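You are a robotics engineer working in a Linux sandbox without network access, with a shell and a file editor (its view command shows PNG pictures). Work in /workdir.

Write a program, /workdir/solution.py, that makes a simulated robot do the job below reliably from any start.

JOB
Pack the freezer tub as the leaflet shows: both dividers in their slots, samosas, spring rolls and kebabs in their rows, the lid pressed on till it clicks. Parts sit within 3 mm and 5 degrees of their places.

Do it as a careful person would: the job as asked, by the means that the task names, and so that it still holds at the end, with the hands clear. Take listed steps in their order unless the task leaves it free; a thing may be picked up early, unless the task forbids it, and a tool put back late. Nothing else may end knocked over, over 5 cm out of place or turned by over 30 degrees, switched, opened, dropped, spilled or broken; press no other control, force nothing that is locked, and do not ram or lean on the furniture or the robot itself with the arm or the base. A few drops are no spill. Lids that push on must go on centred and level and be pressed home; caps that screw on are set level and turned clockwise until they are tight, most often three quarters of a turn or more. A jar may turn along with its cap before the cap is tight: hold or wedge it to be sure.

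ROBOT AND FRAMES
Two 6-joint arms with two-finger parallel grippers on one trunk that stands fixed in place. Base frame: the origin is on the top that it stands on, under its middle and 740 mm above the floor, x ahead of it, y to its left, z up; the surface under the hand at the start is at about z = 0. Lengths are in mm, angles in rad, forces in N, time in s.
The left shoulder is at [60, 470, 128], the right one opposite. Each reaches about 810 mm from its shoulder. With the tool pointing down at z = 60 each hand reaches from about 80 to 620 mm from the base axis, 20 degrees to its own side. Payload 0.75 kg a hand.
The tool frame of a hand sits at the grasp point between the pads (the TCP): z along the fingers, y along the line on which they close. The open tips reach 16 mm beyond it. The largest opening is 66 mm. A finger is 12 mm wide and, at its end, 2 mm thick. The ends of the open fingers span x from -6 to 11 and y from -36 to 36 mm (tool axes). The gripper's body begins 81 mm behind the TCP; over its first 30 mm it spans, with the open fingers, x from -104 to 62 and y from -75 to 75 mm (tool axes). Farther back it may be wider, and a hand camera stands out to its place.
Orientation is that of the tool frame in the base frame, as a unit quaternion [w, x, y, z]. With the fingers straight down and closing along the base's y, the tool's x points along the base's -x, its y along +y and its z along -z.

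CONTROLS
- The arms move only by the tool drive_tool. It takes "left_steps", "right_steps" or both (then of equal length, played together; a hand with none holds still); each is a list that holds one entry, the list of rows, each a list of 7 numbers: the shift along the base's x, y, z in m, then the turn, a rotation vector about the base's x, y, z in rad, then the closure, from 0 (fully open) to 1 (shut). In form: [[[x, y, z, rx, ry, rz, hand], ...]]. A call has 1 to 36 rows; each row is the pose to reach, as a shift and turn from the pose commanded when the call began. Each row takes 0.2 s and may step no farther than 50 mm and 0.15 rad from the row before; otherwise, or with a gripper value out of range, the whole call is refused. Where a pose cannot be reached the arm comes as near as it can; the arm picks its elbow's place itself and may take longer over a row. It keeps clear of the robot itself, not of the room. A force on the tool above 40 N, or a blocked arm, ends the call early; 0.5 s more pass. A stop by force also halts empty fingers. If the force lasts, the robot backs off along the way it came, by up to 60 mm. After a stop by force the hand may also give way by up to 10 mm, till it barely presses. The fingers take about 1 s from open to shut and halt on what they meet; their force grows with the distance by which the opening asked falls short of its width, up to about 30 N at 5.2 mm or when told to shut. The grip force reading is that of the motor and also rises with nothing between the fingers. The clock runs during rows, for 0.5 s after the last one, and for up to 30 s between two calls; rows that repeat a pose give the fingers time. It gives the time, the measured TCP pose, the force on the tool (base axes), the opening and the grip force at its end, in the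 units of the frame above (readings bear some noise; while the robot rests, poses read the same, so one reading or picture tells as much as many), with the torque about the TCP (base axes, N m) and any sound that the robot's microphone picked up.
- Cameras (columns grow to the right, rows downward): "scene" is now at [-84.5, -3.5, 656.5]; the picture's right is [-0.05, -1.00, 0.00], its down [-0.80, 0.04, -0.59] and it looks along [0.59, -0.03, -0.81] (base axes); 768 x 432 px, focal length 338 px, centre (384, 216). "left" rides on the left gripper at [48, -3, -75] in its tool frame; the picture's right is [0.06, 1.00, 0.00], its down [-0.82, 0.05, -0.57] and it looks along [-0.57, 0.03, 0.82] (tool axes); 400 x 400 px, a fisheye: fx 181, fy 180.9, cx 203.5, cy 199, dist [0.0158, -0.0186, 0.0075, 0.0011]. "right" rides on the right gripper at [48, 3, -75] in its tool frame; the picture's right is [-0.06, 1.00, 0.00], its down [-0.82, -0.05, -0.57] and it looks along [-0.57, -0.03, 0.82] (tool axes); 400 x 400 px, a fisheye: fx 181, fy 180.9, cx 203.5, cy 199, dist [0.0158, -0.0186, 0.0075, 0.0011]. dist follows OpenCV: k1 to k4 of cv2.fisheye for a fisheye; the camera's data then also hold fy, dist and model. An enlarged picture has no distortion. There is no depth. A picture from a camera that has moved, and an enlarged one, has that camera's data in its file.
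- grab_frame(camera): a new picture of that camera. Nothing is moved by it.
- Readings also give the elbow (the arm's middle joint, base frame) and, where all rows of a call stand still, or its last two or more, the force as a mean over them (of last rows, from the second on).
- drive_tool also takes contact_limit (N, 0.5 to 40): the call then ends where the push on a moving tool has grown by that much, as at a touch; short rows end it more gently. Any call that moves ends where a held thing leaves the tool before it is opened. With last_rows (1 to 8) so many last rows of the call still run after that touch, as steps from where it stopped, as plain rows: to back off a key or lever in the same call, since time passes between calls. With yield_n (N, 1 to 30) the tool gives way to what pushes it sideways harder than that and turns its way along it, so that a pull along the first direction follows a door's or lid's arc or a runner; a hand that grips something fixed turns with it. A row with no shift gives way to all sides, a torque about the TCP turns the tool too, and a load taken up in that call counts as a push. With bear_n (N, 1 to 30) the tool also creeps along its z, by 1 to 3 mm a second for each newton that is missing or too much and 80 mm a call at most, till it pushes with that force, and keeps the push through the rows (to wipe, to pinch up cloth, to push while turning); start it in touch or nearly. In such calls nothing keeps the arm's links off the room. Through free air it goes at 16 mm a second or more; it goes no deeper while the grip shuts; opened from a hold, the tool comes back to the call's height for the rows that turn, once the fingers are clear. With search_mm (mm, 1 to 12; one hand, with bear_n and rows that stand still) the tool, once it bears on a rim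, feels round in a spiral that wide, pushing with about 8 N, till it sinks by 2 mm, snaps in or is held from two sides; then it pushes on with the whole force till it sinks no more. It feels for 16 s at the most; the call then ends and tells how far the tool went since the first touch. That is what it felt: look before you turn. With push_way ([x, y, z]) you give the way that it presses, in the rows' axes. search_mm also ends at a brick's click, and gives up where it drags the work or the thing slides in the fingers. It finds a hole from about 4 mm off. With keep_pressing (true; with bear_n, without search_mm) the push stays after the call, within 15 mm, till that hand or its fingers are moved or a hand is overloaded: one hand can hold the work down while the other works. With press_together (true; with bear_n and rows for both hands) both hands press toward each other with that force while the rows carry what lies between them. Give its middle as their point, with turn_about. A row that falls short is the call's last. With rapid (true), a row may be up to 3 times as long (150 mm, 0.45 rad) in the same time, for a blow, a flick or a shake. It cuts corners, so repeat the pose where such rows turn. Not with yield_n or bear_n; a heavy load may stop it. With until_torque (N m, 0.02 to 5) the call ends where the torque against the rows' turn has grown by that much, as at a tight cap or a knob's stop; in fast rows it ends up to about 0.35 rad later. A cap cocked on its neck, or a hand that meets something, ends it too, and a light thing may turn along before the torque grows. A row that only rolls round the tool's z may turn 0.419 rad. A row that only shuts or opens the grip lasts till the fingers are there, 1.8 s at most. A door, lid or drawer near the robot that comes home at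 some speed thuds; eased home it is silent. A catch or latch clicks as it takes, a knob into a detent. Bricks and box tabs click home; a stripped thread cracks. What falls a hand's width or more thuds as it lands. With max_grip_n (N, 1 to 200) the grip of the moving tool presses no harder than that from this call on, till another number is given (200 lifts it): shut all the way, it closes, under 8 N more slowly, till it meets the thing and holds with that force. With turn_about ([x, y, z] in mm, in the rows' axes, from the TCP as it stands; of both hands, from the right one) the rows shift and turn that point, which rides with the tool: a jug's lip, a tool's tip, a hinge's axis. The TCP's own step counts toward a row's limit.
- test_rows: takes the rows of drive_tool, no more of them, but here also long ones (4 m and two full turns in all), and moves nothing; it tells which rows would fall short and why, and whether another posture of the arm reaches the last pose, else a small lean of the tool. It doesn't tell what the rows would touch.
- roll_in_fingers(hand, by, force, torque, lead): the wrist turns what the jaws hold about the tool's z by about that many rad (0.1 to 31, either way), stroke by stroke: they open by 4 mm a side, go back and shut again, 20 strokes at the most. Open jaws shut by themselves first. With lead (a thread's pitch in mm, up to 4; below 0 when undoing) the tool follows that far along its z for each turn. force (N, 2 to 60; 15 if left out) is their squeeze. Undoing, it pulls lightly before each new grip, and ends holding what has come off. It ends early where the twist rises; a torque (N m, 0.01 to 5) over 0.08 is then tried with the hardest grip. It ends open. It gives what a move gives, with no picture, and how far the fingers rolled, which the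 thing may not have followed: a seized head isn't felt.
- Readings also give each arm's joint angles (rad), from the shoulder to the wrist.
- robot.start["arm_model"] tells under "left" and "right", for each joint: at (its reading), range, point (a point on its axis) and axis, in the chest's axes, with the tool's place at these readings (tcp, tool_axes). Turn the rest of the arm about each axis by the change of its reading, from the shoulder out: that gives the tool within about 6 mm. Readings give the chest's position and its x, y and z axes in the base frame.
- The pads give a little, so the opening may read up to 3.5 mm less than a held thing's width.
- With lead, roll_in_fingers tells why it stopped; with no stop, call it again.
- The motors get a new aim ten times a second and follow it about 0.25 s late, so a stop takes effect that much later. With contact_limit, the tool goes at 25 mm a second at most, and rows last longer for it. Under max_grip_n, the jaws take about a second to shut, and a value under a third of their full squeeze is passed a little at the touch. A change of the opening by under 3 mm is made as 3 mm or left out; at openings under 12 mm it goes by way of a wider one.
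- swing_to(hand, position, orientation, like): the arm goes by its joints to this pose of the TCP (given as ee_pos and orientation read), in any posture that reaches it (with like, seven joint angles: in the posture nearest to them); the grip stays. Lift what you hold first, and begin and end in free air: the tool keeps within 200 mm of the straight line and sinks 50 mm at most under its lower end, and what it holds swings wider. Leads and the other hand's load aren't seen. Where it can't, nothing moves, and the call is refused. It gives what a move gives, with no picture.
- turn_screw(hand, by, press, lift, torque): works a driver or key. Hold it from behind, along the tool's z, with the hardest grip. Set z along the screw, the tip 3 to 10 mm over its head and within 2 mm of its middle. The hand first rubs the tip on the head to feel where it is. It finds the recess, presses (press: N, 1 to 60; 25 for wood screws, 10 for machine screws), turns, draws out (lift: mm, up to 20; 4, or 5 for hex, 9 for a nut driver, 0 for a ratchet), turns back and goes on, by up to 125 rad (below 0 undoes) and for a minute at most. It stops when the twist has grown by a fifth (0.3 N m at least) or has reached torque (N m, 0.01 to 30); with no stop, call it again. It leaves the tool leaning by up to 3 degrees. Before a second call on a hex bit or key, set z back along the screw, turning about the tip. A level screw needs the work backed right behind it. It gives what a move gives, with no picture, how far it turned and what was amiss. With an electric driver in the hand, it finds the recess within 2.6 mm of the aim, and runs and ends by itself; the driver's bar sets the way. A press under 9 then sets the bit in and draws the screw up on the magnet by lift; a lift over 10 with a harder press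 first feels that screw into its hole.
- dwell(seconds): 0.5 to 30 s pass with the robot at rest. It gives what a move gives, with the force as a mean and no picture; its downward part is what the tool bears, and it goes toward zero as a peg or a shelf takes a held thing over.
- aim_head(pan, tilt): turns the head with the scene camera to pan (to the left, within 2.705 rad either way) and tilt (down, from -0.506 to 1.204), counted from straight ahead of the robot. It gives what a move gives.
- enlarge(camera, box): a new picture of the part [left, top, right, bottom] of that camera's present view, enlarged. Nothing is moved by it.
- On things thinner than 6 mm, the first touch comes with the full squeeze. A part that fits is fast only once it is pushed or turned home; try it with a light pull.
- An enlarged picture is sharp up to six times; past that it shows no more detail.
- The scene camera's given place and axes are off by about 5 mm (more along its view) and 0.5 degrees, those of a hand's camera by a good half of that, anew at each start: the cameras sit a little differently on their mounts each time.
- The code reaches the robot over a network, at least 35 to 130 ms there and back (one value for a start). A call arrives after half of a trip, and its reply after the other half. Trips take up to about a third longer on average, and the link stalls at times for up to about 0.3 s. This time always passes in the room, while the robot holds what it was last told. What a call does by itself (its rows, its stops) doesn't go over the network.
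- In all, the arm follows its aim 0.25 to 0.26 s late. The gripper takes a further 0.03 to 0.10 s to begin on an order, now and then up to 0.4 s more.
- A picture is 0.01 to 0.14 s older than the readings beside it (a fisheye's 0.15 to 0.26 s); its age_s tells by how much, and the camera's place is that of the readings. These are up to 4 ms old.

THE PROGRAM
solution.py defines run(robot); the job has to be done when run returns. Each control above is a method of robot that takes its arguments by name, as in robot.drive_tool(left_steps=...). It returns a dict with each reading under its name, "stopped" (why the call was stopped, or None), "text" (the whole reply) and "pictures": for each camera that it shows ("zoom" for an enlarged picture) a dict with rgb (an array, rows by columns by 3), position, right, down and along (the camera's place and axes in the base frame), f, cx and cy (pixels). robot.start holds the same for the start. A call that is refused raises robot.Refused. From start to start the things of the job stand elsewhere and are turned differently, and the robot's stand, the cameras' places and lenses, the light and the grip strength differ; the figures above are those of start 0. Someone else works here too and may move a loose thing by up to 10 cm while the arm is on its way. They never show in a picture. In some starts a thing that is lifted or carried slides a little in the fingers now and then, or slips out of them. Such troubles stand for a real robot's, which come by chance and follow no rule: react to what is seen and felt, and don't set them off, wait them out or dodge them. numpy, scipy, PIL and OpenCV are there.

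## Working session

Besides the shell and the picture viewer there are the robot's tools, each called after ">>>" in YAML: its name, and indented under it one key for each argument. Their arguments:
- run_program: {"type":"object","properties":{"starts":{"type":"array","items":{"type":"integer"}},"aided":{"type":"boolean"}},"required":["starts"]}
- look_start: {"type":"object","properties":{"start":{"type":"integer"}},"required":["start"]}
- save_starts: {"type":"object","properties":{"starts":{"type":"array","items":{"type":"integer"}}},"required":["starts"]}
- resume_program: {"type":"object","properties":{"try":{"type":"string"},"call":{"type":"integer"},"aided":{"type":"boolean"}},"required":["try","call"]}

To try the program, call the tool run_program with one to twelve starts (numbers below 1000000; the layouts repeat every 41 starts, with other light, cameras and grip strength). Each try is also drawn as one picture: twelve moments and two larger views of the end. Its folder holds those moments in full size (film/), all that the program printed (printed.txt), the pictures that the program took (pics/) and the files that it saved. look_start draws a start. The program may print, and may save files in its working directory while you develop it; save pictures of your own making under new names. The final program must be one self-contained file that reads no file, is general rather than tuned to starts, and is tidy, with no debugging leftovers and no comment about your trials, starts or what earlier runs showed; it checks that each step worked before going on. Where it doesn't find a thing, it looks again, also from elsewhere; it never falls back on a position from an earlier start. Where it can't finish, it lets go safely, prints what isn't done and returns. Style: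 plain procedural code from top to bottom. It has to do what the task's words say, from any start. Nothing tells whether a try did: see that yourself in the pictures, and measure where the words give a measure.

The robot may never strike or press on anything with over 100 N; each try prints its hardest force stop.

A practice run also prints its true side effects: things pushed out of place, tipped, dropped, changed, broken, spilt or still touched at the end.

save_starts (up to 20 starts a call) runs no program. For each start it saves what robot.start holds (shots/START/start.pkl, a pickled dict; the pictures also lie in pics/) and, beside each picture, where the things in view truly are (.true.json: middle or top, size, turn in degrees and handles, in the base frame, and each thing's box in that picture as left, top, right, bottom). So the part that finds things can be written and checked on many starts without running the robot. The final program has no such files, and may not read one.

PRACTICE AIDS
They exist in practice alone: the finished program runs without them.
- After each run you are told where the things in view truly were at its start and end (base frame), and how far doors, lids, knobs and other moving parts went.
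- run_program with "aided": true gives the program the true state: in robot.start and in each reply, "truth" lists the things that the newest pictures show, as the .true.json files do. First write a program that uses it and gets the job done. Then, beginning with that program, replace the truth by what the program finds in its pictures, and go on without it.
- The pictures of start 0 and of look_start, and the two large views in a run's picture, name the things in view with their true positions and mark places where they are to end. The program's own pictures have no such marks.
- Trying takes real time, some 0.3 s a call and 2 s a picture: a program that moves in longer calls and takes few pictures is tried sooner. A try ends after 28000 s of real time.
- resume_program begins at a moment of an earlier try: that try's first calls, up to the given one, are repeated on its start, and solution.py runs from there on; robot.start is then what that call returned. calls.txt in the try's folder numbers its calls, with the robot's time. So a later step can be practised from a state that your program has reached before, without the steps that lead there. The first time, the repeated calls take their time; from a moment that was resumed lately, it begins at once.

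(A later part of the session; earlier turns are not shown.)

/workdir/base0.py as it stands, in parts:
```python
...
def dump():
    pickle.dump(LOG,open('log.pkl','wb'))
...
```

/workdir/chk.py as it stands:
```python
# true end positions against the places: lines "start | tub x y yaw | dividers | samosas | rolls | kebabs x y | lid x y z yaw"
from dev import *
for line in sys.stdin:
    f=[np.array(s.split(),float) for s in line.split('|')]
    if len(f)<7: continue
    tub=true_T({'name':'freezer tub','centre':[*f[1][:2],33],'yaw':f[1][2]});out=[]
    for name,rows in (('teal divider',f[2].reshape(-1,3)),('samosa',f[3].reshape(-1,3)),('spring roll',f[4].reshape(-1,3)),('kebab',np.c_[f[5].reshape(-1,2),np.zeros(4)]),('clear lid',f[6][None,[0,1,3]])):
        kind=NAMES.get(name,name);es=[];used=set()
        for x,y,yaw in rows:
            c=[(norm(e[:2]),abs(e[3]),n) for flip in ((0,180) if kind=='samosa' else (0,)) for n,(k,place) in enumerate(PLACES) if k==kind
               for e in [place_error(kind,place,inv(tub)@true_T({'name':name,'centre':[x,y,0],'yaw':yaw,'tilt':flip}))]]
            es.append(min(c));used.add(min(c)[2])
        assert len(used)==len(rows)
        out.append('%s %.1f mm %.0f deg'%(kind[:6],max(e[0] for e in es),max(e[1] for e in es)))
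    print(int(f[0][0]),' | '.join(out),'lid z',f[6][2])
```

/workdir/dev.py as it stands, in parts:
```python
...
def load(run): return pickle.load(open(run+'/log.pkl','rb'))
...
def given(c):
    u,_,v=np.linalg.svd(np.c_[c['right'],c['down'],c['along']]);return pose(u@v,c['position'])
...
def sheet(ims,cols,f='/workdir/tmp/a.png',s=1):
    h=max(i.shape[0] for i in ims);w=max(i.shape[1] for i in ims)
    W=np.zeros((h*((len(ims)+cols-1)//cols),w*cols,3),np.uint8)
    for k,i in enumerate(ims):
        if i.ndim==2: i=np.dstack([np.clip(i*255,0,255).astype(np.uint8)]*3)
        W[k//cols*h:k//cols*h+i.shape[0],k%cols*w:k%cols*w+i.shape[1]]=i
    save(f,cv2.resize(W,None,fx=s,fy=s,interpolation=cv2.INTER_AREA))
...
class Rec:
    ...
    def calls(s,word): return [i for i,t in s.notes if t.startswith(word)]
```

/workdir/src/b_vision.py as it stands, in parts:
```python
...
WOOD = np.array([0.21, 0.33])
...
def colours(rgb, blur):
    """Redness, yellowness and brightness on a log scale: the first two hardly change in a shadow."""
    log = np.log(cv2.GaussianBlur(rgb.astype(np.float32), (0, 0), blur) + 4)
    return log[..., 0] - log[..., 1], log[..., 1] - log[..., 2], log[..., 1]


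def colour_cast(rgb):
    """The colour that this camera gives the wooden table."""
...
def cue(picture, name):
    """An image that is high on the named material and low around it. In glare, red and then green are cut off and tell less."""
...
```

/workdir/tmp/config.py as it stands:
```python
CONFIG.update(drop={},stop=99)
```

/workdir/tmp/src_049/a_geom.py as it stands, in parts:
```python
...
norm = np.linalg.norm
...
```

```bash
cd /workdir && cp solution.py tmp/solution_053.py && python chk.py <<'EOF'
30|403 -7 -90|403 -63 180 403 42 0|327 78 150 470 75 150 399 92 30|484 -11 90 377 -10 -90 322 -10 90 429 -10 90|431 -102 322 -101 375 -102 483 -102|403 -7 61 -90
32|394 -77 -90|395 -133 -180 394 -28 -180|463 7 151 402 14 -89 318 21 30|475 -82 90 422 -81 -90 369 -82 90 315 -81 -89|314 -171 421 -173 475 -171 370 -173|394 -77 61 90
33|424 17 -90|424 65 0 424 -39 -180|418 101 151 491 100 151 347 115 30|397 14 90 505 14 -89 343 13 90 450 14 90|451 -78 397 -78 345 -79 505 -76|424 17 61 90
34|401 -108 -90|401 -60 180 402 -164 180|481 -17 -90 398 -10 30 326 -9 30|322 -111 -90 427 -111 -89 374 -111 91 483 -111 90|376 -203 428 -202 481 -202 321 -202|401 -108 61 90
35|404 -107 -90|405 -162 -180 404 -57 -180|400 -10 30 340 -17 -90 472 -7 29|378 -109 -90 323 -110 90 485 -110 -90 432 -111 91|431 -202 379 -202 324 -201 487 -201|404 -107 61 90
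36|403 -6 -90|402 -62 -180 402 43 0|410 85 -89 481 85 -90 338 85 -89|321 -10 90 376 -10 -90 483 -10 90 430 -11 90|484 -101 431 -101 322 -101 377 -101|403 -6 61 90
37|405 -107 -90|405 -162 180 405 -57 180|329 -22 150 403 -9 30 485 -16 -90|485 -112 90 322 -110 -90 378 -112 -90 431 -111 -90|323 -201 379 -201 431 -201 484 -202|405 -107 61 90
38|402 -57 -90|403 -8 -180 403 -113 -180|399 27 151 470 42 28 327 39 30|430 -60 90 375 -60 90 321 -61 -90 483 -60 -89|376 -153 483 -152 430 -152 321 -152|402 -57 61 90
39|403 -107 -90|403 -163 180 403 -58 180|338 -15 -90 484 -17 -90 411 -16 -90|484 -110 -90 429 -111 -90 322 -110 -90 376 -110 90|322 -201 377 -202 483 -202 430 -201|403 -107 61 90
40|403 -108 -90|404 -164 180 403 -58 180|471 -24 148 399 -10 30 340 -16 -90|377 -111 -90 484 -112 90 430 -112 -90 323 -111 90|322 -202 376 -203 429 -203 484 -202|403 -108 61 90
EOF
ls runs/053_start31 runs/053_start31/pics | head -30; ls runs/053_start31/pics | wc -l; wc -l runs/053_start31/calls.txt; cat dev.py; cat cfg.sh; cat resume.py
```

```text
30 divide 0.0 mm 0 deg | samosa 2.5 mm 0 deg | spring 1.1 mm 0 deg | kebab 1.0 mm 0 deg | lid 0.0 mm 0 deg lid z 61.0
32 divide 1.0 mm 0 deg | samosa 0.5 mm 1 deg | spring 2.5 mm 1 deg | kebab 3.2 mm 0 deg | lid 0.0 mm 0 deg lid z 61.0
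33 divide 1.0 mm 0 deg | samosa 2.5 mm 1 deg | spring 1.1 mm 1 deg | kebab 2.3 mm 0 deg | lid 0.0 mm 0 deg lid z 61.0
34 divide 1.0 mm 0 deg | samosa 1.3 mm 0 deg | spring 2.1 mm 1 deg | kebab 2.0 mm 0 deg | lid 0.0 mm 0 deg lid z 61.0
35 divide 1.4 mm 0 deg | samosa 2.1 mm 1 deg | spring 1.8 mm 1 deg | kebab 2.2 mm 0 deg | lid 0.0 mm 0 deg lid z 61.0
36 divide 1.0 mm 0 deg | samosa 2.2 mm 1 deg | spring 1.5 mm 0 deg | kebab 1.0 mm 0 deg | lid 0.0 mm 0 deg lid z 61.0
37 divide 1.0 mm 0 deg | samosa 1.7 mm 0 deg | spring 2.1 mm 0 deg | kebab 2.0 mm 0 deg | lid 0.0 mm 0 deg lid z 61.0
38 divide 1.0 mm 0 deg | samosa 2.0 mm 2 deg | spring 1.1 mm 1 deg | kebab 1.6 mm 0 deg | lid 0.0 mm 0 deg lid z 61.0
39 divide 0.0 mm 0 deg | samosa 1.6 mm 0 deg | spring 1.1 mm 0 deg | kebab 1.0 mm 0 deg | lid 0.0 mm 0 deg lid z 61.0
40 divide 1.0 mm 0 deg | samosa 1.3 mm 2 deg | spring 1.1 mm 0 deg | kebab 1.0 mm 0 deg | lid 0.0 mm 0 deg lid z 61.0
runs/053_start31:
calls.txt
film
film.png
pics
printed.txt
solution.py

runs/053_start31/pics:
000_left.json
000_left.png
000_right.json
000_right.png
000_scene.json
000_scene.png
002_left.json
002_left.png
003_zoom.json
003_zoom.png
005_right.json
005_right.png
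006_zoom.json
006_zoom.png
008_scene.json
008_scene.png
009_zoom.json
009_zoom.png
010_zoom.json
010_zoom.png
011_zoom.json
1124
1592 runs/053_start31/calls.txt
import pickle,glob,sys,time
import numpy as np
np.set_printoptions(precision=2,suppress=True,linewidth=170)
for f in sorted(glob.glob(__import__('os').environ.get('SRC','/workdir/src')+'/[a-z]_*.py')): exec(compile(open(f).read(),f,'exec'))
def load(run): return pickle.load(open(run+'/log.pkl','rb'))
def save(f,im): cv2.imwrite(f,np.ascontiguousarray(im[...,::-1]))
def given(c):
    u,_,v=np.linalg.svd(np.c_[c['right'],c['down'],c['along']]);return pose(u@v,c['position'])
def draw(p,items,s=1,gain=1):
    im=cv2.resize(np.clip(p['rgb']*float(gain),0,255).astype(np.uint8),None,fx=s,fy=s,interpolation=cv2.INTER_CUBIC)
    for outline,T in items:
        M=inv(p['eye'])@T
        for name,e in outline(M):
            P=apply(T,e[:,:3]);h=hidden(p['eye'][:3,3],P,p['blocks'],1)
            for q,hh in zip(pixels_of(p,P),h):
                if abs(q).max()<3000: cv2.circle(im,tuple(int(v) for v in((q+.5)*s-.5).round()),1,(0,0,255) if hh else (255,0,0),-1)
    return im
def sheet(ims,cols,f='/workdir/tmp/a.png',s=1):
    h=max(i.shape[0] for i in ims);w=max(i.shape[1] for i in ims)
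    W=np.zeros((h*((len(ims)+cols-1)//cols),w*cols,3),np.uint8)
    for k,i in enumerate(ims):
        if i.ndim==2: i=np.dstack([np.clip(i*255,0,255).astype(np.uint8)]*3)
        W[k//cols*h:k//cols*h+i.shape[0],k%cols*w:k%cols*w+i.shape[1]]=i
    save(f,cv2.resize(W,None,fx=s,fy=s,interpolation=cv2.INTER_AREA))
def last(start=None): return sorted(glob.glob('/workdir/runs/*_start%s'%('*' if start is None else start)))[-1]
exec(open('/workdir/cmp.py').read())
class Fake:
    def __init__(s,r):
        s.L=load(r);s.r=r;s.files=sorted(f for f in glob.glob(r+'/pics/*.png') if '/000_' not in f)
        s.P=[dict(next(iter(x['pictures'].values())),rgb=cv2.imread(f)[...,::-1].copy()) for (n,k,x),f in zip([l for l in s.L[1:] if l[2].get('pictures')],s.files)]
    def aim_head(s,**k): pass
    def grab_frame(s,**k): return {'pictures':{'scene':s.P[2]}}
    def enlarge(s,camera,box):
        c=[(np.abs(np.array(k['box'])-box).sum(),i) for i,k in enumerate([l[1] for l in s.L[1:] if l[2].get('pictures')]) if k.get('camera')=='scene' and 'box' in k]
        return {'pictures':{'zoom':s.P[min(c)[1]]}}
class Rec:
    """pictures and readings of a run, by call index"""
    def __init__(s,r):
        s.r=r;s.L=load(r);fs=sorted(f for f in glob.glob(r+'/pics/*.png') if '/000_' not in f)
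        fs.sort(key=lambda f:int(f.split('/')[-1].split('_')[0]))
        s.files=dict(zip([i for i,l in enumerate(s.L) if i and l[2].get('pictures')],fs))
        s.states=sorted(glob.glob(r+'/state*.pkl'))
        s.notes=[(int(l[:4]),l[4:].strip()) for l in open(r+'/notes.txt') if l[:4].strip().isdigit()]
    def state(s,i):
        c=[f for f in s.states if int(f[-8:-4])<=i] or s.states[:1]
        return pickle.load(open(c[-1],'rb'))
    def arm(s,i,name):
        a=[a for a in s.state(i)[0] if a['name']==name][0]
        take_reading(a,[l[2] for l in s.L[:i+1] if name+'_joint angles' in l[2]][-1]);return a
    def pic(s,i):
        n,k,r=s.L[i];p=dict(next(iter(r['pictures'].values())),rgb=cv2.imread(s.files[i])[...,::-1].copy())
        if k['camera']=='scene':
            sc=s.state(i)[1]['scene'];return dict(p,eye=sc['eye'],cast=sc['cast'],range=750,blocks=[])
        a=s.arm(i,k['camera'])
        return dict(p,eye=a['tool']@a['mount'],cast=a['cast'],range=110,q=a['q'],opening=a['opening'],blocks=moved_blocks(a['tool'],hand_blocks(a['opening'])),arm=a)
    def calls(s,word): return [i for i,t in s.notes if t.startswith(word)]
#!/bin/sh
# cfg.sh "python dict items" : build the dev solution with this test configuration
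cd /workdir && echo "CONFIG.update($1)" > tmp/config.py && ./build.sh cmp.py tap.py tmp/config.py
"""resume.py state.pkl [config] : dev build that starts from a kept state"""
import sys,pickle,base64,zlib,subprocess,numpy as np
arms,world=pickle.load(open(sys.argv[1],'rb'))
def thin(v):
        for k in list(v):
            if k=='rgb' and v[k].size: v[k]=np.zeros(v[k].shape[:2]+(0,))
            elif k in('failures',): v[k]=[]
            elif k=='last': del v[k]
            elif isinstance(v[k],np.ndarray) and v[k].size>5000: del v[k]
            else: thin(v[k])
    elif isinstance(v,list):
        for x in v: thin(x)
thin(arms);thin(world)
blob=base64.b64encode(zlib.compress(pickle.dumps((arms,world)))).decode()
open('tmp/config.py','w').write('''CONFIG.update(%s)
import base64,zlib
_ARMS,_WORLD=pickle.loads(zlib.decompress(base64.b64decode("%s")))
def new_arm(robot,name): return [a for a in _ARMS if a['name']==name][0]
def set_up(robot,arms): return _WORLD
'''%(sys.argv[2],blob))
print(len(blob));subprocess.run('./build.sh cmp.py tap.py tmp/config.py',shell=True)
```

View /workdir/runs/053_start31/film.png

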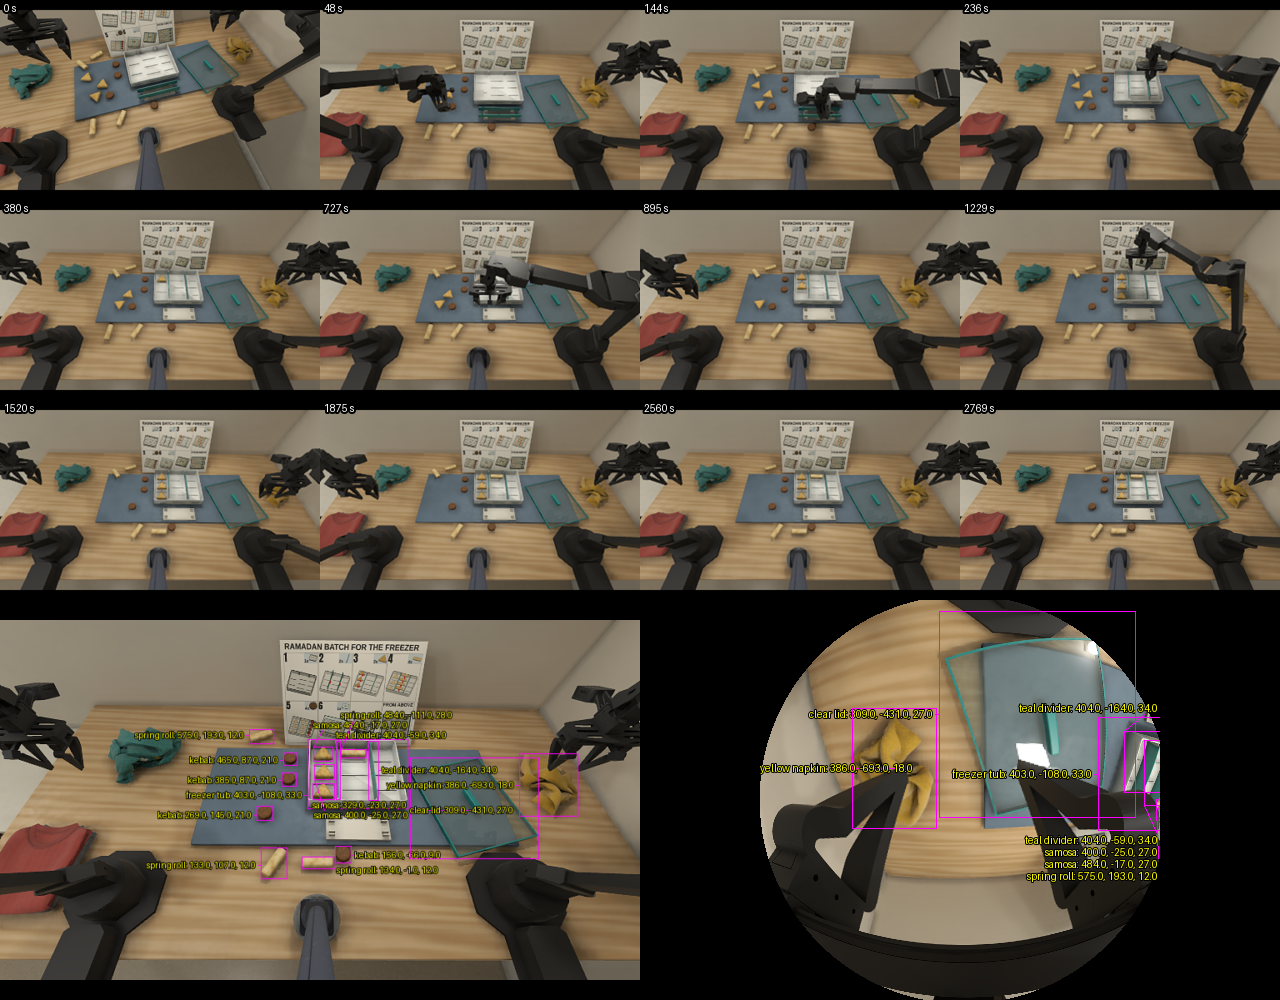

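```bash
cd /workdir && head -c 1500 runs/053_start31/calls.txt; echo; grep -n -i "stop\|force" runs/053_start31/calls.txt | head; cat runs/053_start31/pics/011_zoom.json; cat tap.py; cat build.sh; grep -n "#D" src/*.py | cut -c1-220
```

```text
1 2.1 s swing_to
2 2.2 s grab_frame
3 2.3 s enlarge
4 3.5 s swing_to
5 3.5 s grab_frame
6 3.6 s enlarge
7 4.9 s aim_head
8 5.0 s grab_frame
9 5.0 s enlarge
10 5.1 s enlarge
11 6.2 s enlarge
12 10.8 s drive_tool
13 12.4 s drive_tool
14 14.0 s drive_tool
15 14.1 s enlarge
16 16.2 s drive_tool
17 16.3 s enlarge
18 16.4 s grab_frame
19 18.6 s drive_tool
20 18.7 s grab_frame
21 22.4 s drive_tool
22 22.5 s grab_frame
23 27.1 s drive_tool
24 28.3 s drive_tool
25 28.4 s grab_frame
26 31.9 s drive_tool
27 32.0 s grab_frame
28 36.7 s drive_tool
29 36.8 s grab_frame
30 41.3 s drive_tool
31 42.7 s drive_tool
32 42.8 s grab_frame
33 47.4 s drive_tool
34 48.1 s drive_tool
35 48.2 s grab_frame
36 52.8 s drive_tool
37 54.6 s drive_tool
38 54.6 s grab_frame
39 59.2 s drive_tool
40 61.4 s drive_tool
41 61.5 s enlarge
42 67.8 s drive_tool
43 68.8 s drive_tool
44 70.6 s drive_tool
45 70.7 s enlarge
46 72.4 s drive_tool
47 72.5 s enlarge
48 72.6 s grab_frame
49 75.2 s drive_tool
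50 75.3 s grab_frame
51 79.1 s drive_tool
52 79.1 s grab_frame
53 83.7 s drive_tool
54 85.1 s drive_tool
55 85.2 s grab_frame
56 89.2 s drive_tool
57 89.2 s grab_frame
58 93.8 s drive_tool
59 93.9 s grab_frame
60 98.5 s drive_tool
61 102.8 s drive_tool
62 102.9 s grab_frame
63 107.5 s drive_tool
64 108.2 s drive_tool
65 108.3 s grab_frame
66 112.9 s drive_tool
67 117.5 s drive_tool
68 118.3 s drive_tool
69 118.4 s grab_frame
70 123.0 s drive_tool
71 125.0 s drive_tool
72 125.0 s enlarge
73 126.9 s enlarge
74 127.0 s enlar
{"position": [-88.5, -0.1, 651.7], "right": [-0.0017, -1.0, 0.0], "down": [-0.8417, 0.0014, -0.5399], "along": [0.5399, -0.0009, -0.8417], "f": 1379.8, "cx": 187.6, "cy": 353.5, "age_s": 0.044}

# ---- development only
import pickle,time,traceback
DEG=np.array([1,1,1,57.3,57.3,57.3])
np.set_printoptions(precision=1,suppress=True,linewidth=170)
def note(*a):
    with open('notes.txt','a') as f: print('%4d'%(len(TAP.log)-1),*[round(float(v),2) if isinstance(v,(float,np.floating)) else v for v in a],file=f)
def show(name,p,kind,T):
    im=np.ascontiguousarray(p['rgb']).copy()
    outline=tub_outline if kind=='tub' else outline_of(kind)
    for _,e in outline(inv(p['eye'])@T):
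        P=apply(T,e[:,:3]);h=hidden(p['eye'][:3,3],P,p['blocks'],1)
        for q,hh in zip(pixels_of(p,P),h):
            if abs(q).max()<3000: cv2.circle(im,tuple(int(v) for v in q.round()),1,(0,0,255) if hh else (255,0,0),-1)
    cv2.imwrite('v%04d_%s.jpg'%(len(TAP.log)-1,name),im[...,::-1])
def keep(*a):
    thin=lambda d:{k:v for k,v in d.items() if not(isinstance(v,np.ndarray) and v.size>5000 and k!='rgb')}
    arms,world=a
    arms=[dict(x,lens=dict(thin(x['lens']),rgb=np.zeros((400,400,0))),reply=TAP.thin(x['reply'])) for x in arms]
    pickle.dump((arms,dict(world,scene=dict(thin(world['scene']),rgb=np.zeros((432,768,0))))),open('state%04d.pkl'%(len(TAP.log)-1),'wb'))
class Tap:
    def __init__(s,robot): s.r=robot;s.start=robot.start;s.Refused=robot.Refused;s.log=[('start',{},s.thin(robot.start))];s.truth=robot.start.get('truth');s.n=0
    def thin(s,r): return dict(r,pictures={k:{a:b for a,b in v.items() if a!='rgb'} for k,v in r.get('pictures',{}).items()})
    def __getattr__(s,name):
        def call(**kw):
            try: r=getattr(s.r,name)(**kw)
            except s.Refused as e:
                s.log.append((name,kw,{'refused':str(e)}));raise
            s.log.append((name,kw,s.thin(r)))
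            if r.get('truth'): s.truth=r['truth']
            if r.get('pictures'): s.n+=1
            if r.get('stopped'): note('   STOPPED',r['stopped'][:110])
            for k in r:
                if k=='heard' and r[k]: note('   SOUND',r[k])
            return r
        return call
_run=run
def run(robot):
    global TAP
    TAP=Tap(robot)
    try: _run(TAP)
    except Exception: print(traceback.format_exc()[-1200:])
    finally: pickle.dump(TAP.log,open('log.pkl','wb'));print('calls',len(TAP.log),'pics',TAP.n,'cpu',round(time.process_time()))


INJ={'left':0,'rows':None}
CONFIG=dict(drop={},stop=99)
def stop_here(number): return number>CONFIG['stop']
def inject(move,world):
    """let the part fall after a random number of rows"""
    kind=move['part']['kind']
    if 'rng' not in INJ: INJ['rng']=np.random.default_rng(int(abs(sum(TAP.start['left_joint angles'])*1e4+TAP.start['head pan, tilt'][0]*1e5))+CONFIG.get('seed',0));INJ['n']={}
    n=INJ['n'][kind]=INJ['n'].get(kind,0)+1
    INJ['rows']=None
    if n in CONFIG['drop'].get(kind,()): INJ['rows']=int(INJ['rng'].integers(*CONFIG.get('rows',(3,26))));INJ['arm']=move['arm']
    if INJ['rows'] is not None and CONFIG.get('over'):
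        INJ['rows']=None;arm=move['arm'];g=INJ['rng']
        if 'aside' in move and move['part'].get('known'):
            CONFIG['drop'][kind]=tuple(k+1 if k>=n else k for k in CONFIG['drop'][kind]);return
        spot=apply(world['tub'],[g.uniform(-125,105),g.uniform(-140,140),g.uniform(75,110)])
        follow(TAP,arm,straight(arm,raised(arm['tool'],45)))
        travel(TAP,arm,within_reach(arm,pose(arm['tool'][:3,:3],spot),590));INJ['rows']=0
_send=send
def send(robot,arm,commands,**options):
    if INJ['rows'] is not None and arm is INJ['arm']:
        if len(commands)<=INJ['rows']: INJ['rows']-=len(commands)
        else:
            k,INJ['rows']=INJ['rows'],None
            c=arm['closure']
            if k: _send(robot,arm,commands[:k],**options)
            arm['closure']=max(0,1-(arm['opening']+9)/66);_send(robot,arm,[arm['command']]*4)
            arm['closure']=c;_send(robot,arm,[arm['command']]*4)
            arm['stopped']='the held thing left the tool';note('   DROPPED',arm['tool'][:3,3],arm['opening'])
            return False
    return _send(robot,arm,commands,**options)
_holders=holders
def holders(world):
    return [({},0) if n in CONFIG.get('skip',()) else h for n,h in enumerate(_holders(world))]
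#!/bin/sh
# build.sh [extra files]  -> solution.py
cd /workdir && cat src/[a-z]_*.py "$@" > solution.py && python -m py_compile solution.py
src/e_motion.py:63:            note("   SHORT", [v for k, v in reply.items() if "reach" in k])  #D
src/f_setup.py:109:        note(arm["name"], "calibrated", share, "tub moved", difference(world["tub"], tub)[:2], np.degrees(arm["errors"][:6]))  #D
src/g_world.py:218:    note("  tubshare", share) if share < 0.9 else 0  #D
src/i_act.py:25:    note("  seen", seen["share"], difference(seen["T"], T) * DEG); show("seen", picture, part["kind"], seen["T"])  #D
src/i_act.py:28:            note("  on edge")  #D
src/i_act.py:46:    note("  again", seen["share"], difference(seen["T"], T) * DEG); show("again", picture, part["kind"], seen["T"])  #D
src/i_act.py:54:            note("  blocked", distance, (inv(tool) @ arm["tool"])[:3, 3])  #D
src/i_act.py:58:    note("  approach", miss * DEG)  #D
src/i_act.py:76:        note("  gripped", arm["opening"], "of", grasp["width"], arm["reply"][arm["name"] + "_grasp_force"])  #D
src/i_act.py:96:    note("  helper", difference(tool, helper["tool"]) * DEG, helper["opening"], helper["force"], arm["force"])  #D
src/i_act.py:106:            note_move(0, onward)  #D
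src/i_act.py:131:    note("  tub", share, difference(picture["eye"] @ inv(nudged(picture["eye"], x * spread)) @ tub, tub) * DEG); show("tub", picture, "tub", picture["eye"] @ inv(nudged(picture["eye"], x * spread)) @ tub
src/i_act.py:161:        before = move["held"]  #D
src/i_act.py:163:        note("  held", share, difference(move["held"], before) * DEG, arm["opening"]); show("held", close, kind, arm["tool"] @ move["held"])  #D
src/i_act.py:194:    note("  release", difference(tool, arm["tool"]) * DEG, "tilt", np.degrees(tilt_of(lying)), arm["force"])  #D
src/i_act.py:213:        note("  ends", ends[:, 1], ends[:, 2], rel("teal divider"))  #D
src/i_act.py:235:        note("  hover", difference(raised(tool, 41), arm["tool"]) * DEG, rel("teal divider"))  #D
src/i_act.py:238:            note("  down", difference(tool, arm["tool"]) * DEG, arm["force"], rel("teal divider"))  #D
src/i_act.py:257:        note("  hover", difference(raised(tool, 12), arm["tool"]) * DEG, rel("clear lid"))  #D
src/i_act.py:262:            note("  down", depth, difference(tool, arm["tool"]) * DEG, arm["force"], rel("clear lid"))  #D
src/i_act.py:297:        note("  pushed", difference(goal @ grasp, arm["tool"]) * DEG)  #D
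src/i_act.py:310:            note("  raked", difference(arm["tool"], tool) * DEG, arm["force"])  #D
src/i_act.py:342:    note("  inspect", part["share"], "resting" * int(rests(world, part)), part["T"][:3, 3], np.degrees([yaw_of(part["T"]), tilt_of(part["T"])]), [(o["centre"], o["yaw"], o["tilt"]) for o in TAP.truth or 
src/i_act.py:350:    inject(move, world)  #D
src/i_act.py:384:    note("  around", part["share"], part["T"][:3, 3])  #D
src/j_run.py:70:        keep(arms, world); report(world, tries)  #D
src/j_run.py:79:        if stop_here(number): return summary(world, tries)  #D
src/j_run.py:81:            summary(world, tries)  #D
src/j_run.py:84:        note_move(number, move)  #D
src/j_run.py:95:    summary(world, tries)  #D
```

```bash
cd /workdir && cat > tl.py <<'EOF'
"""tl.py run from to : the pictures of an unaided run, with where the camera stood"""
import sys,glob,json,numpy as np
r=sys.argv[1];a,b=int(sys.argv[2]),int(sys.argv[3])
t={int(l.split()[0]):l.split()[1:] for l in open(r+'/calls.txt')}
out=[]
for f in sorted(glob.glob(r+'/pics/*.json'),key=lambda f:int(f.split('/')[-1].split('_')[0])):
    n=int(f.split('/')[-1].split('_')[0])
    if a<=n<=b:
        j=json.load(open(f));p=np.array(j['position']);k=f.split('_')[-1][:-5]
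        if p[2]>600: out.append('S')
        else: out.append('\n%d %ss %s %s'%(n,t[n][0],k[0],p.round().astype(int)))
print(' '.join(out))
EOF
awk '{print $4}' runs/053_start31/calls.txt | sort | uniq -c; awk '$2>1870' runs/053_start31/calls.txt | head -1; python tl.py runs/053_start31 1040 1250
```

```text
      1 aim_head
    958 drive_tool
    256 enlarge
    303 grab_frame
     74 swing_to
1089 1870.8 s drive_tool
S 
1046 1793.2s r [ 63 -90 229] 
1049 1799.7s r [140 -18 226] 
1051 1802.5s r [ 69  44 226] S S S S S 
1063 1828.7s z [159 -45 166] 
1066 1831.8s z [155 -46 133] 
1077 1851.0s r [479 -77 160] 
1078 1851.1s z [479 -77 160] S S S 
1093 1879.0s l [274 515 267] 
1095 1881.4s l [366 328 267] 
1097 1884.5s l [336  71 266] 
1099 1887.8s l [149  35 265] 
1102 1891.1s l [  9 225 267] 
1110 1906.6s r [ 281 -518  269] 
1112 1906.8s r [ 370 -334  270] 
1114 1919.4s r [336 -84 268] 
1116 1923.7s r [154 -47 267] 
1118 1926.3s r [  16 -242  269] S S 
1128 1938.6s r [ 376 -763  231] 
1130 1946.4s r [ 279 -697  227] 
1132 1949.4s r [ 438 -697  229] 
1134 1952.6s r [ 368 -619  228] S S S S S 
1146 1974.4s l [273 516 267] 
1148 1976.7s l [366 327 266] 
1150 1979.8s l [336  70 267] 
1152 1983.1s l [150  34 263] 
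1154 1986.4s l [  9 225 267] 
1163 2001.7s r [ 283 -518  269] 
1165 2001.8s r [ 371 -332  270] 
1167 2012.9s r [338 -86 270] 
1169 2016.8s r [154 -48 266] 
1171 2019.8s r [  16 -240  269] S S 
1181 2040.7s r [ 410 -197  230] 
1183 2040.9s r [ 321 -118  227] 
1185 2044.6s r [ 429 -157  230] 
1187 2047.0s r [365 -86 230] S S S S S 
1200 2071.0s l [274 515 267] 
1202 2074.2s l [366 328 267] 
1204 2077.4s l [335  71 267] 
1206 2080.7s l [149  35 264] 
1208 2083.7s l [  9 224 267] 
1217 2096.6s r [ 280 -518  268] 
1219 2106.9s r [ 371 -334  269] 
1221 2111.2s r [337 -86 269] 
1223 2114.4s r [153 -49 269] 
1225 2118.1s r [  15 -240  271] S S 
1235 2134.4s r [ 377 -763  228] 
1237 2143.3s r [ 286 -685  228] 
1239 2146.8s r [ 444 -687  229] 
1241 2148.6s r [ 373 -606  228] S S S S S
```

```bash
cd /workdir && cat > u1.py <<'EOF'
from dev import *
import json
r='runs/053_start31/pics/'
def P(n):
    f=glob.glob(r+'%03d_*.png'%n)[0]; j=json.load(open(f[:-3]+'json'))
    return dict(j,rgb=cv2.imread(f)[...,::-1].copy(),eye=given(j),blocks=[],range=750 if j['position'][2]>600 else 300)
if __name__=='__main__':
    h=[P(9),P(10)]
    cast=colour_cast(np.vstack([p['rgb'] for p in h]));print(cast,[p['rgb'].shape for p in h])
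    ns=sorted(int(f.split('/')[-1].split('_')[0]) for f in glob.glob(r+'*_zoom.png'))
    print([n for n in ns if 1078<n<1093])
    ims=[]
    for n in [n for n in ns if 1078<n<1093][1:]:
        p=dict(P(n),cast=cast);ims+=[p['rgb'],cue(p,'pastry')]
    sheet(ims,2)
    print(colour_cast(P(3)['rgb']),colour_cast(P(6)['rgb']))
EOF
python u1.py
```

```text
[0.11 0.32] [(432, 768, 3), (432, 768, 3)]
[1087, 1088, 1089]
[0.16 0.3 ] [0.21 0.34]
```

View /workdir/tmp/a.png

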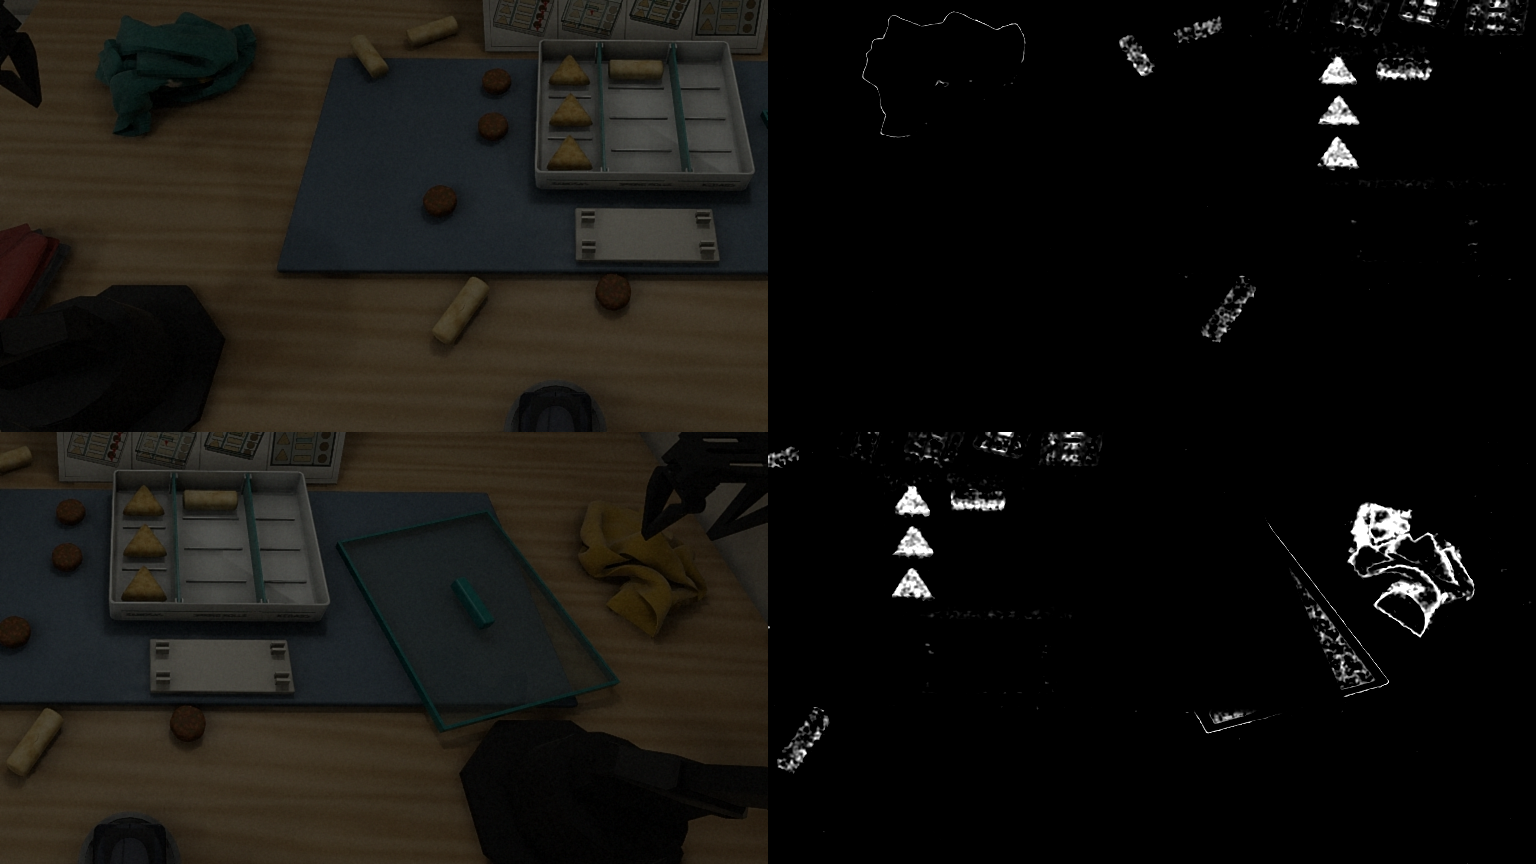

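```bash
cd /workdir && cat > u2.py <<'EOF'
from dev import *
import os
def cast2(rgb,rel=-0.3):
    red, yellow, light = colours(rgb, 1.5)
    hues=np.dstack([red,yellow,light])[(light>min(4.2,np.median(light)+rel))&(rgb.max(2)<250)]
    wood=np.r_[WOOD,0]
    for width in (0.2,0.12,0.08):
        close=hues[norm(hues[:,:2]-wood[:2],axis=1)<width]
        wood=np.median(close,0) if len(close) else wood
    return wood
seen={}
for r in sorted(glob.glob('runs/*_start*')):
    s=int(r.split('start')[1])
    if all(os.path.exists(r+'/pics/%s.png'%n) for n in('003_zoom','006_zoom','009_zoom','010_zoom','008_scene')): seen[s]=r
rows=[]
for s,r in seen.items():
    I=lambda n:cv2.imread(r+'/pics/%03d_zoom.png'%n)[...,::-1]
    for k,rgb in (('S',np.vstack([I(9),I(10)])),('L',I(3)),('R',I(6))):
        a,b=colour_cast(rgb),cast2(rgb)
        rows.append((np.exp(b[2])-4,k,r,a,b[:2]))
rows.sort(key=lambda t:t[0])
print(len(seen))
for k in 'SLR':
    v=np.array([t[0] for t in rows if t[1]==k]);print(k,np.percentile(v,[0,2,10,25,50,75,90,98,100]))
for t in rows[:14]: print('%.0f'%t[0],*t[1:])
print('differ');[print('%.0f'%t[0],*t[1:]) for t in rows if norm(t[3]-t[4])>0.006]
pickle.dump(rows,open('tmp/casts.pkl','wb'))
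EOF
python u2.py; ls shots | wc -l; du -sh runs; nproc
```

```text
93
S [ 43.56 108.3  116.65 125.13 133.49 143.43 158.19 167.27 195.76]
L [108.   112.35 126.13 132.08 142.3  158.48 168.6  176.06 180.98]
R [ 82.53  88.39  99.06 105.3  115.66 123.43 132.82 153.95 163.34]
44 S runs/053_start31 [0.11 0.32] [0.19 0.37]
83 R runs/026_start5 [0.26 0.34] [0.26 0.34]
85 R runs/035_start130 [0.2  0.35] [0.2  0.35]
89 R runs/035_start135 [0.24 0.36] [0.24 0.36]
91 R runs/050_start378 [0.31 0.39] [0.31 0.39]
92 R runs/052_start502 [0.23 0.39] [0.23 0.39]
92 R runs/022_start16 [0.23 0.34] [0.23 0.34]
96 R runs/043_start346 [0.27 0.36] [0.27 0.36]
98 R runs/046_start25 [0.25 0.35] [0.25 0.35]
99 R runs/046_start26 [0.21 0.28] [0.21 0.28]
99 R runs/049_start69 [0.21 0.37] [0.21 0.37]
100 R runs/035_start132 [0.26 0.38] [0.26 0.38]
101 R runs/035_start123 [0.26 0.37] [0.26 0.37]
102 R runs/031_start84 [0.17 0.32] [0.17 0.32]
differ
44 S runs/053_start31 [0.11 0.32] [0.19 0.37]
160
15G	runs
2
```

```bash
cd /workdir && cat > u3.py <<'EOF'
from dev import *
import os
rows={}
for f in sorted(glob.glob('runs/*_start*/pics/000_scene.png')+glob.glob('shots/*/pics/*_scene.png')):
    s=int(f.split('start')[1].split('/')[0]) if f.startswith('runs') else int(f.split('/')[1])
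    if s in rows: continue
    v=[]
    for k in ('scene','left','right'):
        im=cv2.imread(f.replace('scene',k))
        if im is None: break
        g=im[...,1].astype(np.float32)
        if k!='scene': g=g[80:320,80:320]
        v+=[np.percentile(g,70),(im.max(2)>250).mean()*100,np.median(np.abs(g-cv2.GaussianBlur(g,(0,0),1)))]
    if len(v)==9: rows[s]=v
S=np.array(list(rows));V=np.array(list(rows.values()));print(len(S))
for j,n in enumerate(['bright','sat','grain']*3):
    o=np.argsort(V[:,j]);print('SLR'[j//3],n,'median %.1f'%np.median(V[:,j]),'low',[(int(S[i]),round(float(V[i,j]),1)) for i in o[:6]],'high',[(int(S[i]),round(float(V[i,j]),1)) for i in o[-5:]])
EOF
python u3.py; ls shots | sort -n | tr '\n' ' '; python - <<'EOF'
import glob,cv2,numpy as np,json
r='/workdir/runs/053_start31/pics/'
out=[]
for f in sorted(glob.glob(r+'*.json'),key=lambda f:int(f.split('/')[-1].split('_')[0])):
    j=json.load(open(f))
    if j['position'][2]>600: out.append((int(f.split('/')[-1].split('_')[0]),int(np.percentile(cv2.imread(f[:-4]+'png')[...,1],70))))
print(out[:12],out[-6:])
EOF
```

```text
240
S bright median 133.0 low [(31, 41.0), (111, 104.0), (377, 106.0), (346, 107.0), (296, 107.0), (18, 109.0)] high [(264, 175.0), (376, 178.0), (137, 180.0), (140, 210.0), (370, 244.0)]
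S sat median 0.0 low [(0, 0.0), (13, 0.0), (19, 0.0), (18, 0.0), (12, 0.0), (11, 0.0)] high [(218, 3.4), (376, 4.4), (137, 5.9), (140, 14.4), (370, 32.9)]
S grain median 1.0 low [(69, 0.6), (428, 0.6), (377, 0.7), (343, 0.7), (99, 0.7), (246, 0.7)] high [(413, 1.7), (53, 1.7), (2, 1.7), (263, 1.7), (3, 1.9)]
L bright median 154.0 low [(336, 88.0), (419, 119.0), (260, 120.0), (14, 122.0), (51, 123.0), (18, 123.0)] high [(416, 193.0), (261, 197.0), (93, 197.0), (258, 197.0), (304, 213.0)]
L sat median 0.2 low [(0, 0.0), (18, 0.0), (16, 0.0), (8, 0.0), (11, 0.0), (5, 0.0)] high [(416, 11.4), (261, 12.7), (258, 17.4), (93, 18.0), (304, 34.1)]
L grain median 1.0 low [(8, 0.6), (346, 0.6), (171, 0.6), (419, 0.6), (306, 0.6), (32, 0.6)] high [(223, 1.6), (125, 1.6), (27, 1.6), (13, 1.6), (413, 1.7)]
R bright median 146.0 low [(378, 100.0), (69, 109.0), (502, 109.0), (5, 117.0), (371, 117.0), (130, 119.0)] high [(179, 202.0), (253, 207.0), (172, 216.0), (425, 235.0), (140, 251.0)]
R sat median 0.7 low [(15, 0.0), (12, 0.0), (18, 0.0), (1, 0.0), (52, 0.0), (5, 0.0)] high [(217, 10.9), (425, 12.4), (140, 14.9), (211, 19.3), (172, 27.9)]
R grain median 1.0 low [(372, 0.6), (11, 0.6), (26, 0.6), (137, 0.6), (44, 0.6), (14, 0.6)] high [(375, 1.7), (222, 1.7), (291, 1.7), (209, 1.9), (86, 2.0)]
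0 1 2 3 4 5 6 7 8 9 10 11 12 13 14 15 16 17 18 19 164 165 166 167 168 169 170 171 172 173 174 175 176 177 178 179 180 181 182 183 205 206 207 208 209 210 211 212 213 214 215 216 217 218 219 220 221 222 223 224 246 247 248 249 250 251 252 253 254 255 256 257 258 259 260 261 262 263 264 265 287 288 289 290 291 292 293 294 295 296 297 298 299 300 301 302 303 304 305 306 328 329 330 331 332 333 334 335 336 337 338 339 340 341 342 343 344 345 346 347 369 370 371 372 373 374 375 376 377 378 379 380 381 382 383 384 385 386 387 388 410 411 412 413 414 415 416 417 418 419 420 421 422 423 424 425 426 427 428 429 [(0, 41), (8, 44), (9, 45), (10, 40), (11, 66), (50, 67), (89, 66), (90, 66), (91, 45), (92, 41), (139, 61), (140, 42)] [(1646, 41), (1660, 50), (1661, 37), (1662, 49), (1663, 45), (1664, 41)]
```

```bash
cd /workdir && python tl.py runs/053_start31 225 830 | awk '{printf "%s | ", $0} END{print ""}' | sed 's/  */ /g' | cut -c1-9000; python - <<'EOF'
L=[l.split() for l in open('/workdir/runs/053_start31/calls.txt')]
print(set(' '.join(l[3:]) for l in L))
EOF
```

```text
S S S | 234 393.3s z [ 469 -110 160] | 237 396.9s z [ 467 -103 123] | 247 414.6s r [471 -92 154] | 248 417.0s z [471 -92 154] S S S | 268 457.6s l [274 516 267] | 270 460.1s l [366 325 267] | 272 462.6s l [335 70 267] | 274 465.0s l [149 35 268] | 277 471.5s l [ 10 225 269] | 285 486.1s r [ 281 -518 268] | 287 486.3s r [ 371 -333 270] | 289 489.9s r [336 -85 270] | 292 493.5s r [153 -48 269] | 294 496.6s r [ 16 -240 270] S S | 306 519.8s r [ 387 -108 229] | 308 520.6s r [295 -32 230] | 310 520.8s r [ 383 -102 230] | 312 528.9s r [316 -46 230] S S S S S | 325 545.9s z [358 -22 157] | 326 547.3s r [358 -22 157] | 329 551.8s z [360 -24 128] S S S | 353 588.1s z [397 -15 143] | 354 590.2s r [397 -15 143] | 360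 599.2s z [411 -25 115] S S S | 383 639.4s z [ 466 -109 153] | 388 654.4s z [ 466 -101 126] | 400 676.2s r [468 -94 145] | 401 677.0s z [468 -94 145] S S S | 413 693.4s z [197 265 135] | 418 699.7s z [204 255 111] | 425 713.9s l [467 61 137] | 426 714.6s z [467 61 137] | 438 737.4s l [190 134 240] | 440 739.0s l [ 99 212 241] | 442 739.1s l [259 214 239] | 444 751.6s l [188 293 242] S S S S S | 458 772.5s l [273 516 267] | 460 780.0s l [367 327 266] | 462 786.2s l [335 71 269] | 464 788.0s l [151 35 265] | 466 789.8s l [ 10 226 266] | 474 803.1s r [ 280 -518 268] | 476 806.2s r [ 371 -333 268] | 478 810.2s r [336 -86 269] | 481 817.4s r [152 -49 270] | 483 818.2s r [ 15 -240 271] S S | 494 834.8s l [270 92 224] | 496 837.7s l [180 173 227] | 498 841.4s l [339 174 225] | 501 850.4s l [269 253 227] S S S S S | 512 868.8s z [364 -22 155] | 513 869.7s r [364 -22 155] | 516 870.7s z [362 -23 125] S S S | 537 904.4s z [269 153 148] | 540 910.8s z [276 158 120] | 552 935.7s l [409 51 147] | 553 936.5s z [409 51 147] S S S | 571 970.9s l [274 515 267] | 573 976.5s l [365 327 267] | 575 977.6s l [335 71 268] | 577 981.1s l [150 35 266] | 579 982.8s l [ 10 225 268] | 588 999.1s r [ 281 -518 268] | 590 1002.2s r [ 371 -334 270] | 592 1005.0s r [335 -86 270] | 594 1007.8s r [153 -50 272] | 596 1011.1s r [ 16 -240 271] S S | 608 1030.6s l [210 134 226] | 610 1035.0s l [121 213 228] | 612 1038.1s l [279 214 226] | 614 1041.3s l [209 294 227] S S S S S | 626 1062.7s z [325 244 166] | 630 1068.5s z [324 241 135] | 641 1089.1s l [340 29 162] | 642 1089.9s z [340 29 162] S S S | 659 1126.4s z [ 455 -636 156] | 663 1132.8s r [ 371 -762 228] | 665 1135.5s r [ 282 -680 228] | 667 1137.9s r [ 440 -683 229] | 669 1140.4s r [ 370 -604 228] S S S S S | 682 1165.2s l [274 516 268] | 684 1168.5s l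 [366 326 267] | 686 1171.9s l [334 72 268] | 688 1174.8s l [149 35 264] | 690 1178.4s l [ 10 225 267] | 698 1192.1s r [ 281 -518 268] | 700 1195.3s r [ 372 -333 268] | 702 1198.6s r [337 -86 270] | 704 1201.4s r [154 -50 268] | 707 1209.8s r [ 15 -240 269] S S | 718 1231.2s r [ 332 -105 229] | 720 1233.7s r [243 -27 227] | 722 1236.2s r [358 -78 229] | 724 1242.0s r [284 -24 230] S S S S S | 738 1262.2s l [273 515 266] | 740 1265.1s l [366 327 266] | 742 1268.7s l [336 71 267] | 744 1273.4s l [150 35 264] | 746 1276.9s l [ 10 224 267] | 754 1288.9s r [ 280 -518 269] | 756 1291.8s r [ 371 -334 270] | 758 1295.6s r [335 -86 271] | 760 1300.3s r [154 -48 267] | 762 1303.6s r [ 15 -240 270] S S | 773 1329.4s r [ 392 -113 231] | 775 1334.0s r [305 -37 228] | 777 1336.4s r [ 388 -107 227] | 779 1337.2s r [324 -51 230] S S S S S | 792 1355.5s l [273 516 267] | 794 1358.4s l [366 328 265] | 796 1361.5s l [336 71 267] | 798 1368.3s l [148 34 264] | 800 1369.1s l [ 9 224 266] | 808 1380.5s r [ 280 -517 268] | 810 1387.8s r [ 372 -335 270] | 812 1391.5s r [336 -87 271] | 814 1392.4s r [155 -49 267] | 817 1395.4s r [ 16 -239 270] S S | 828 1412.1s l [ 56 164 226] | 830 1419.5s l [-35 244 226] | 
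{'enlarge', 'grab_frame', 'drive_tool', 'aim_head', 'swing_to'}
```

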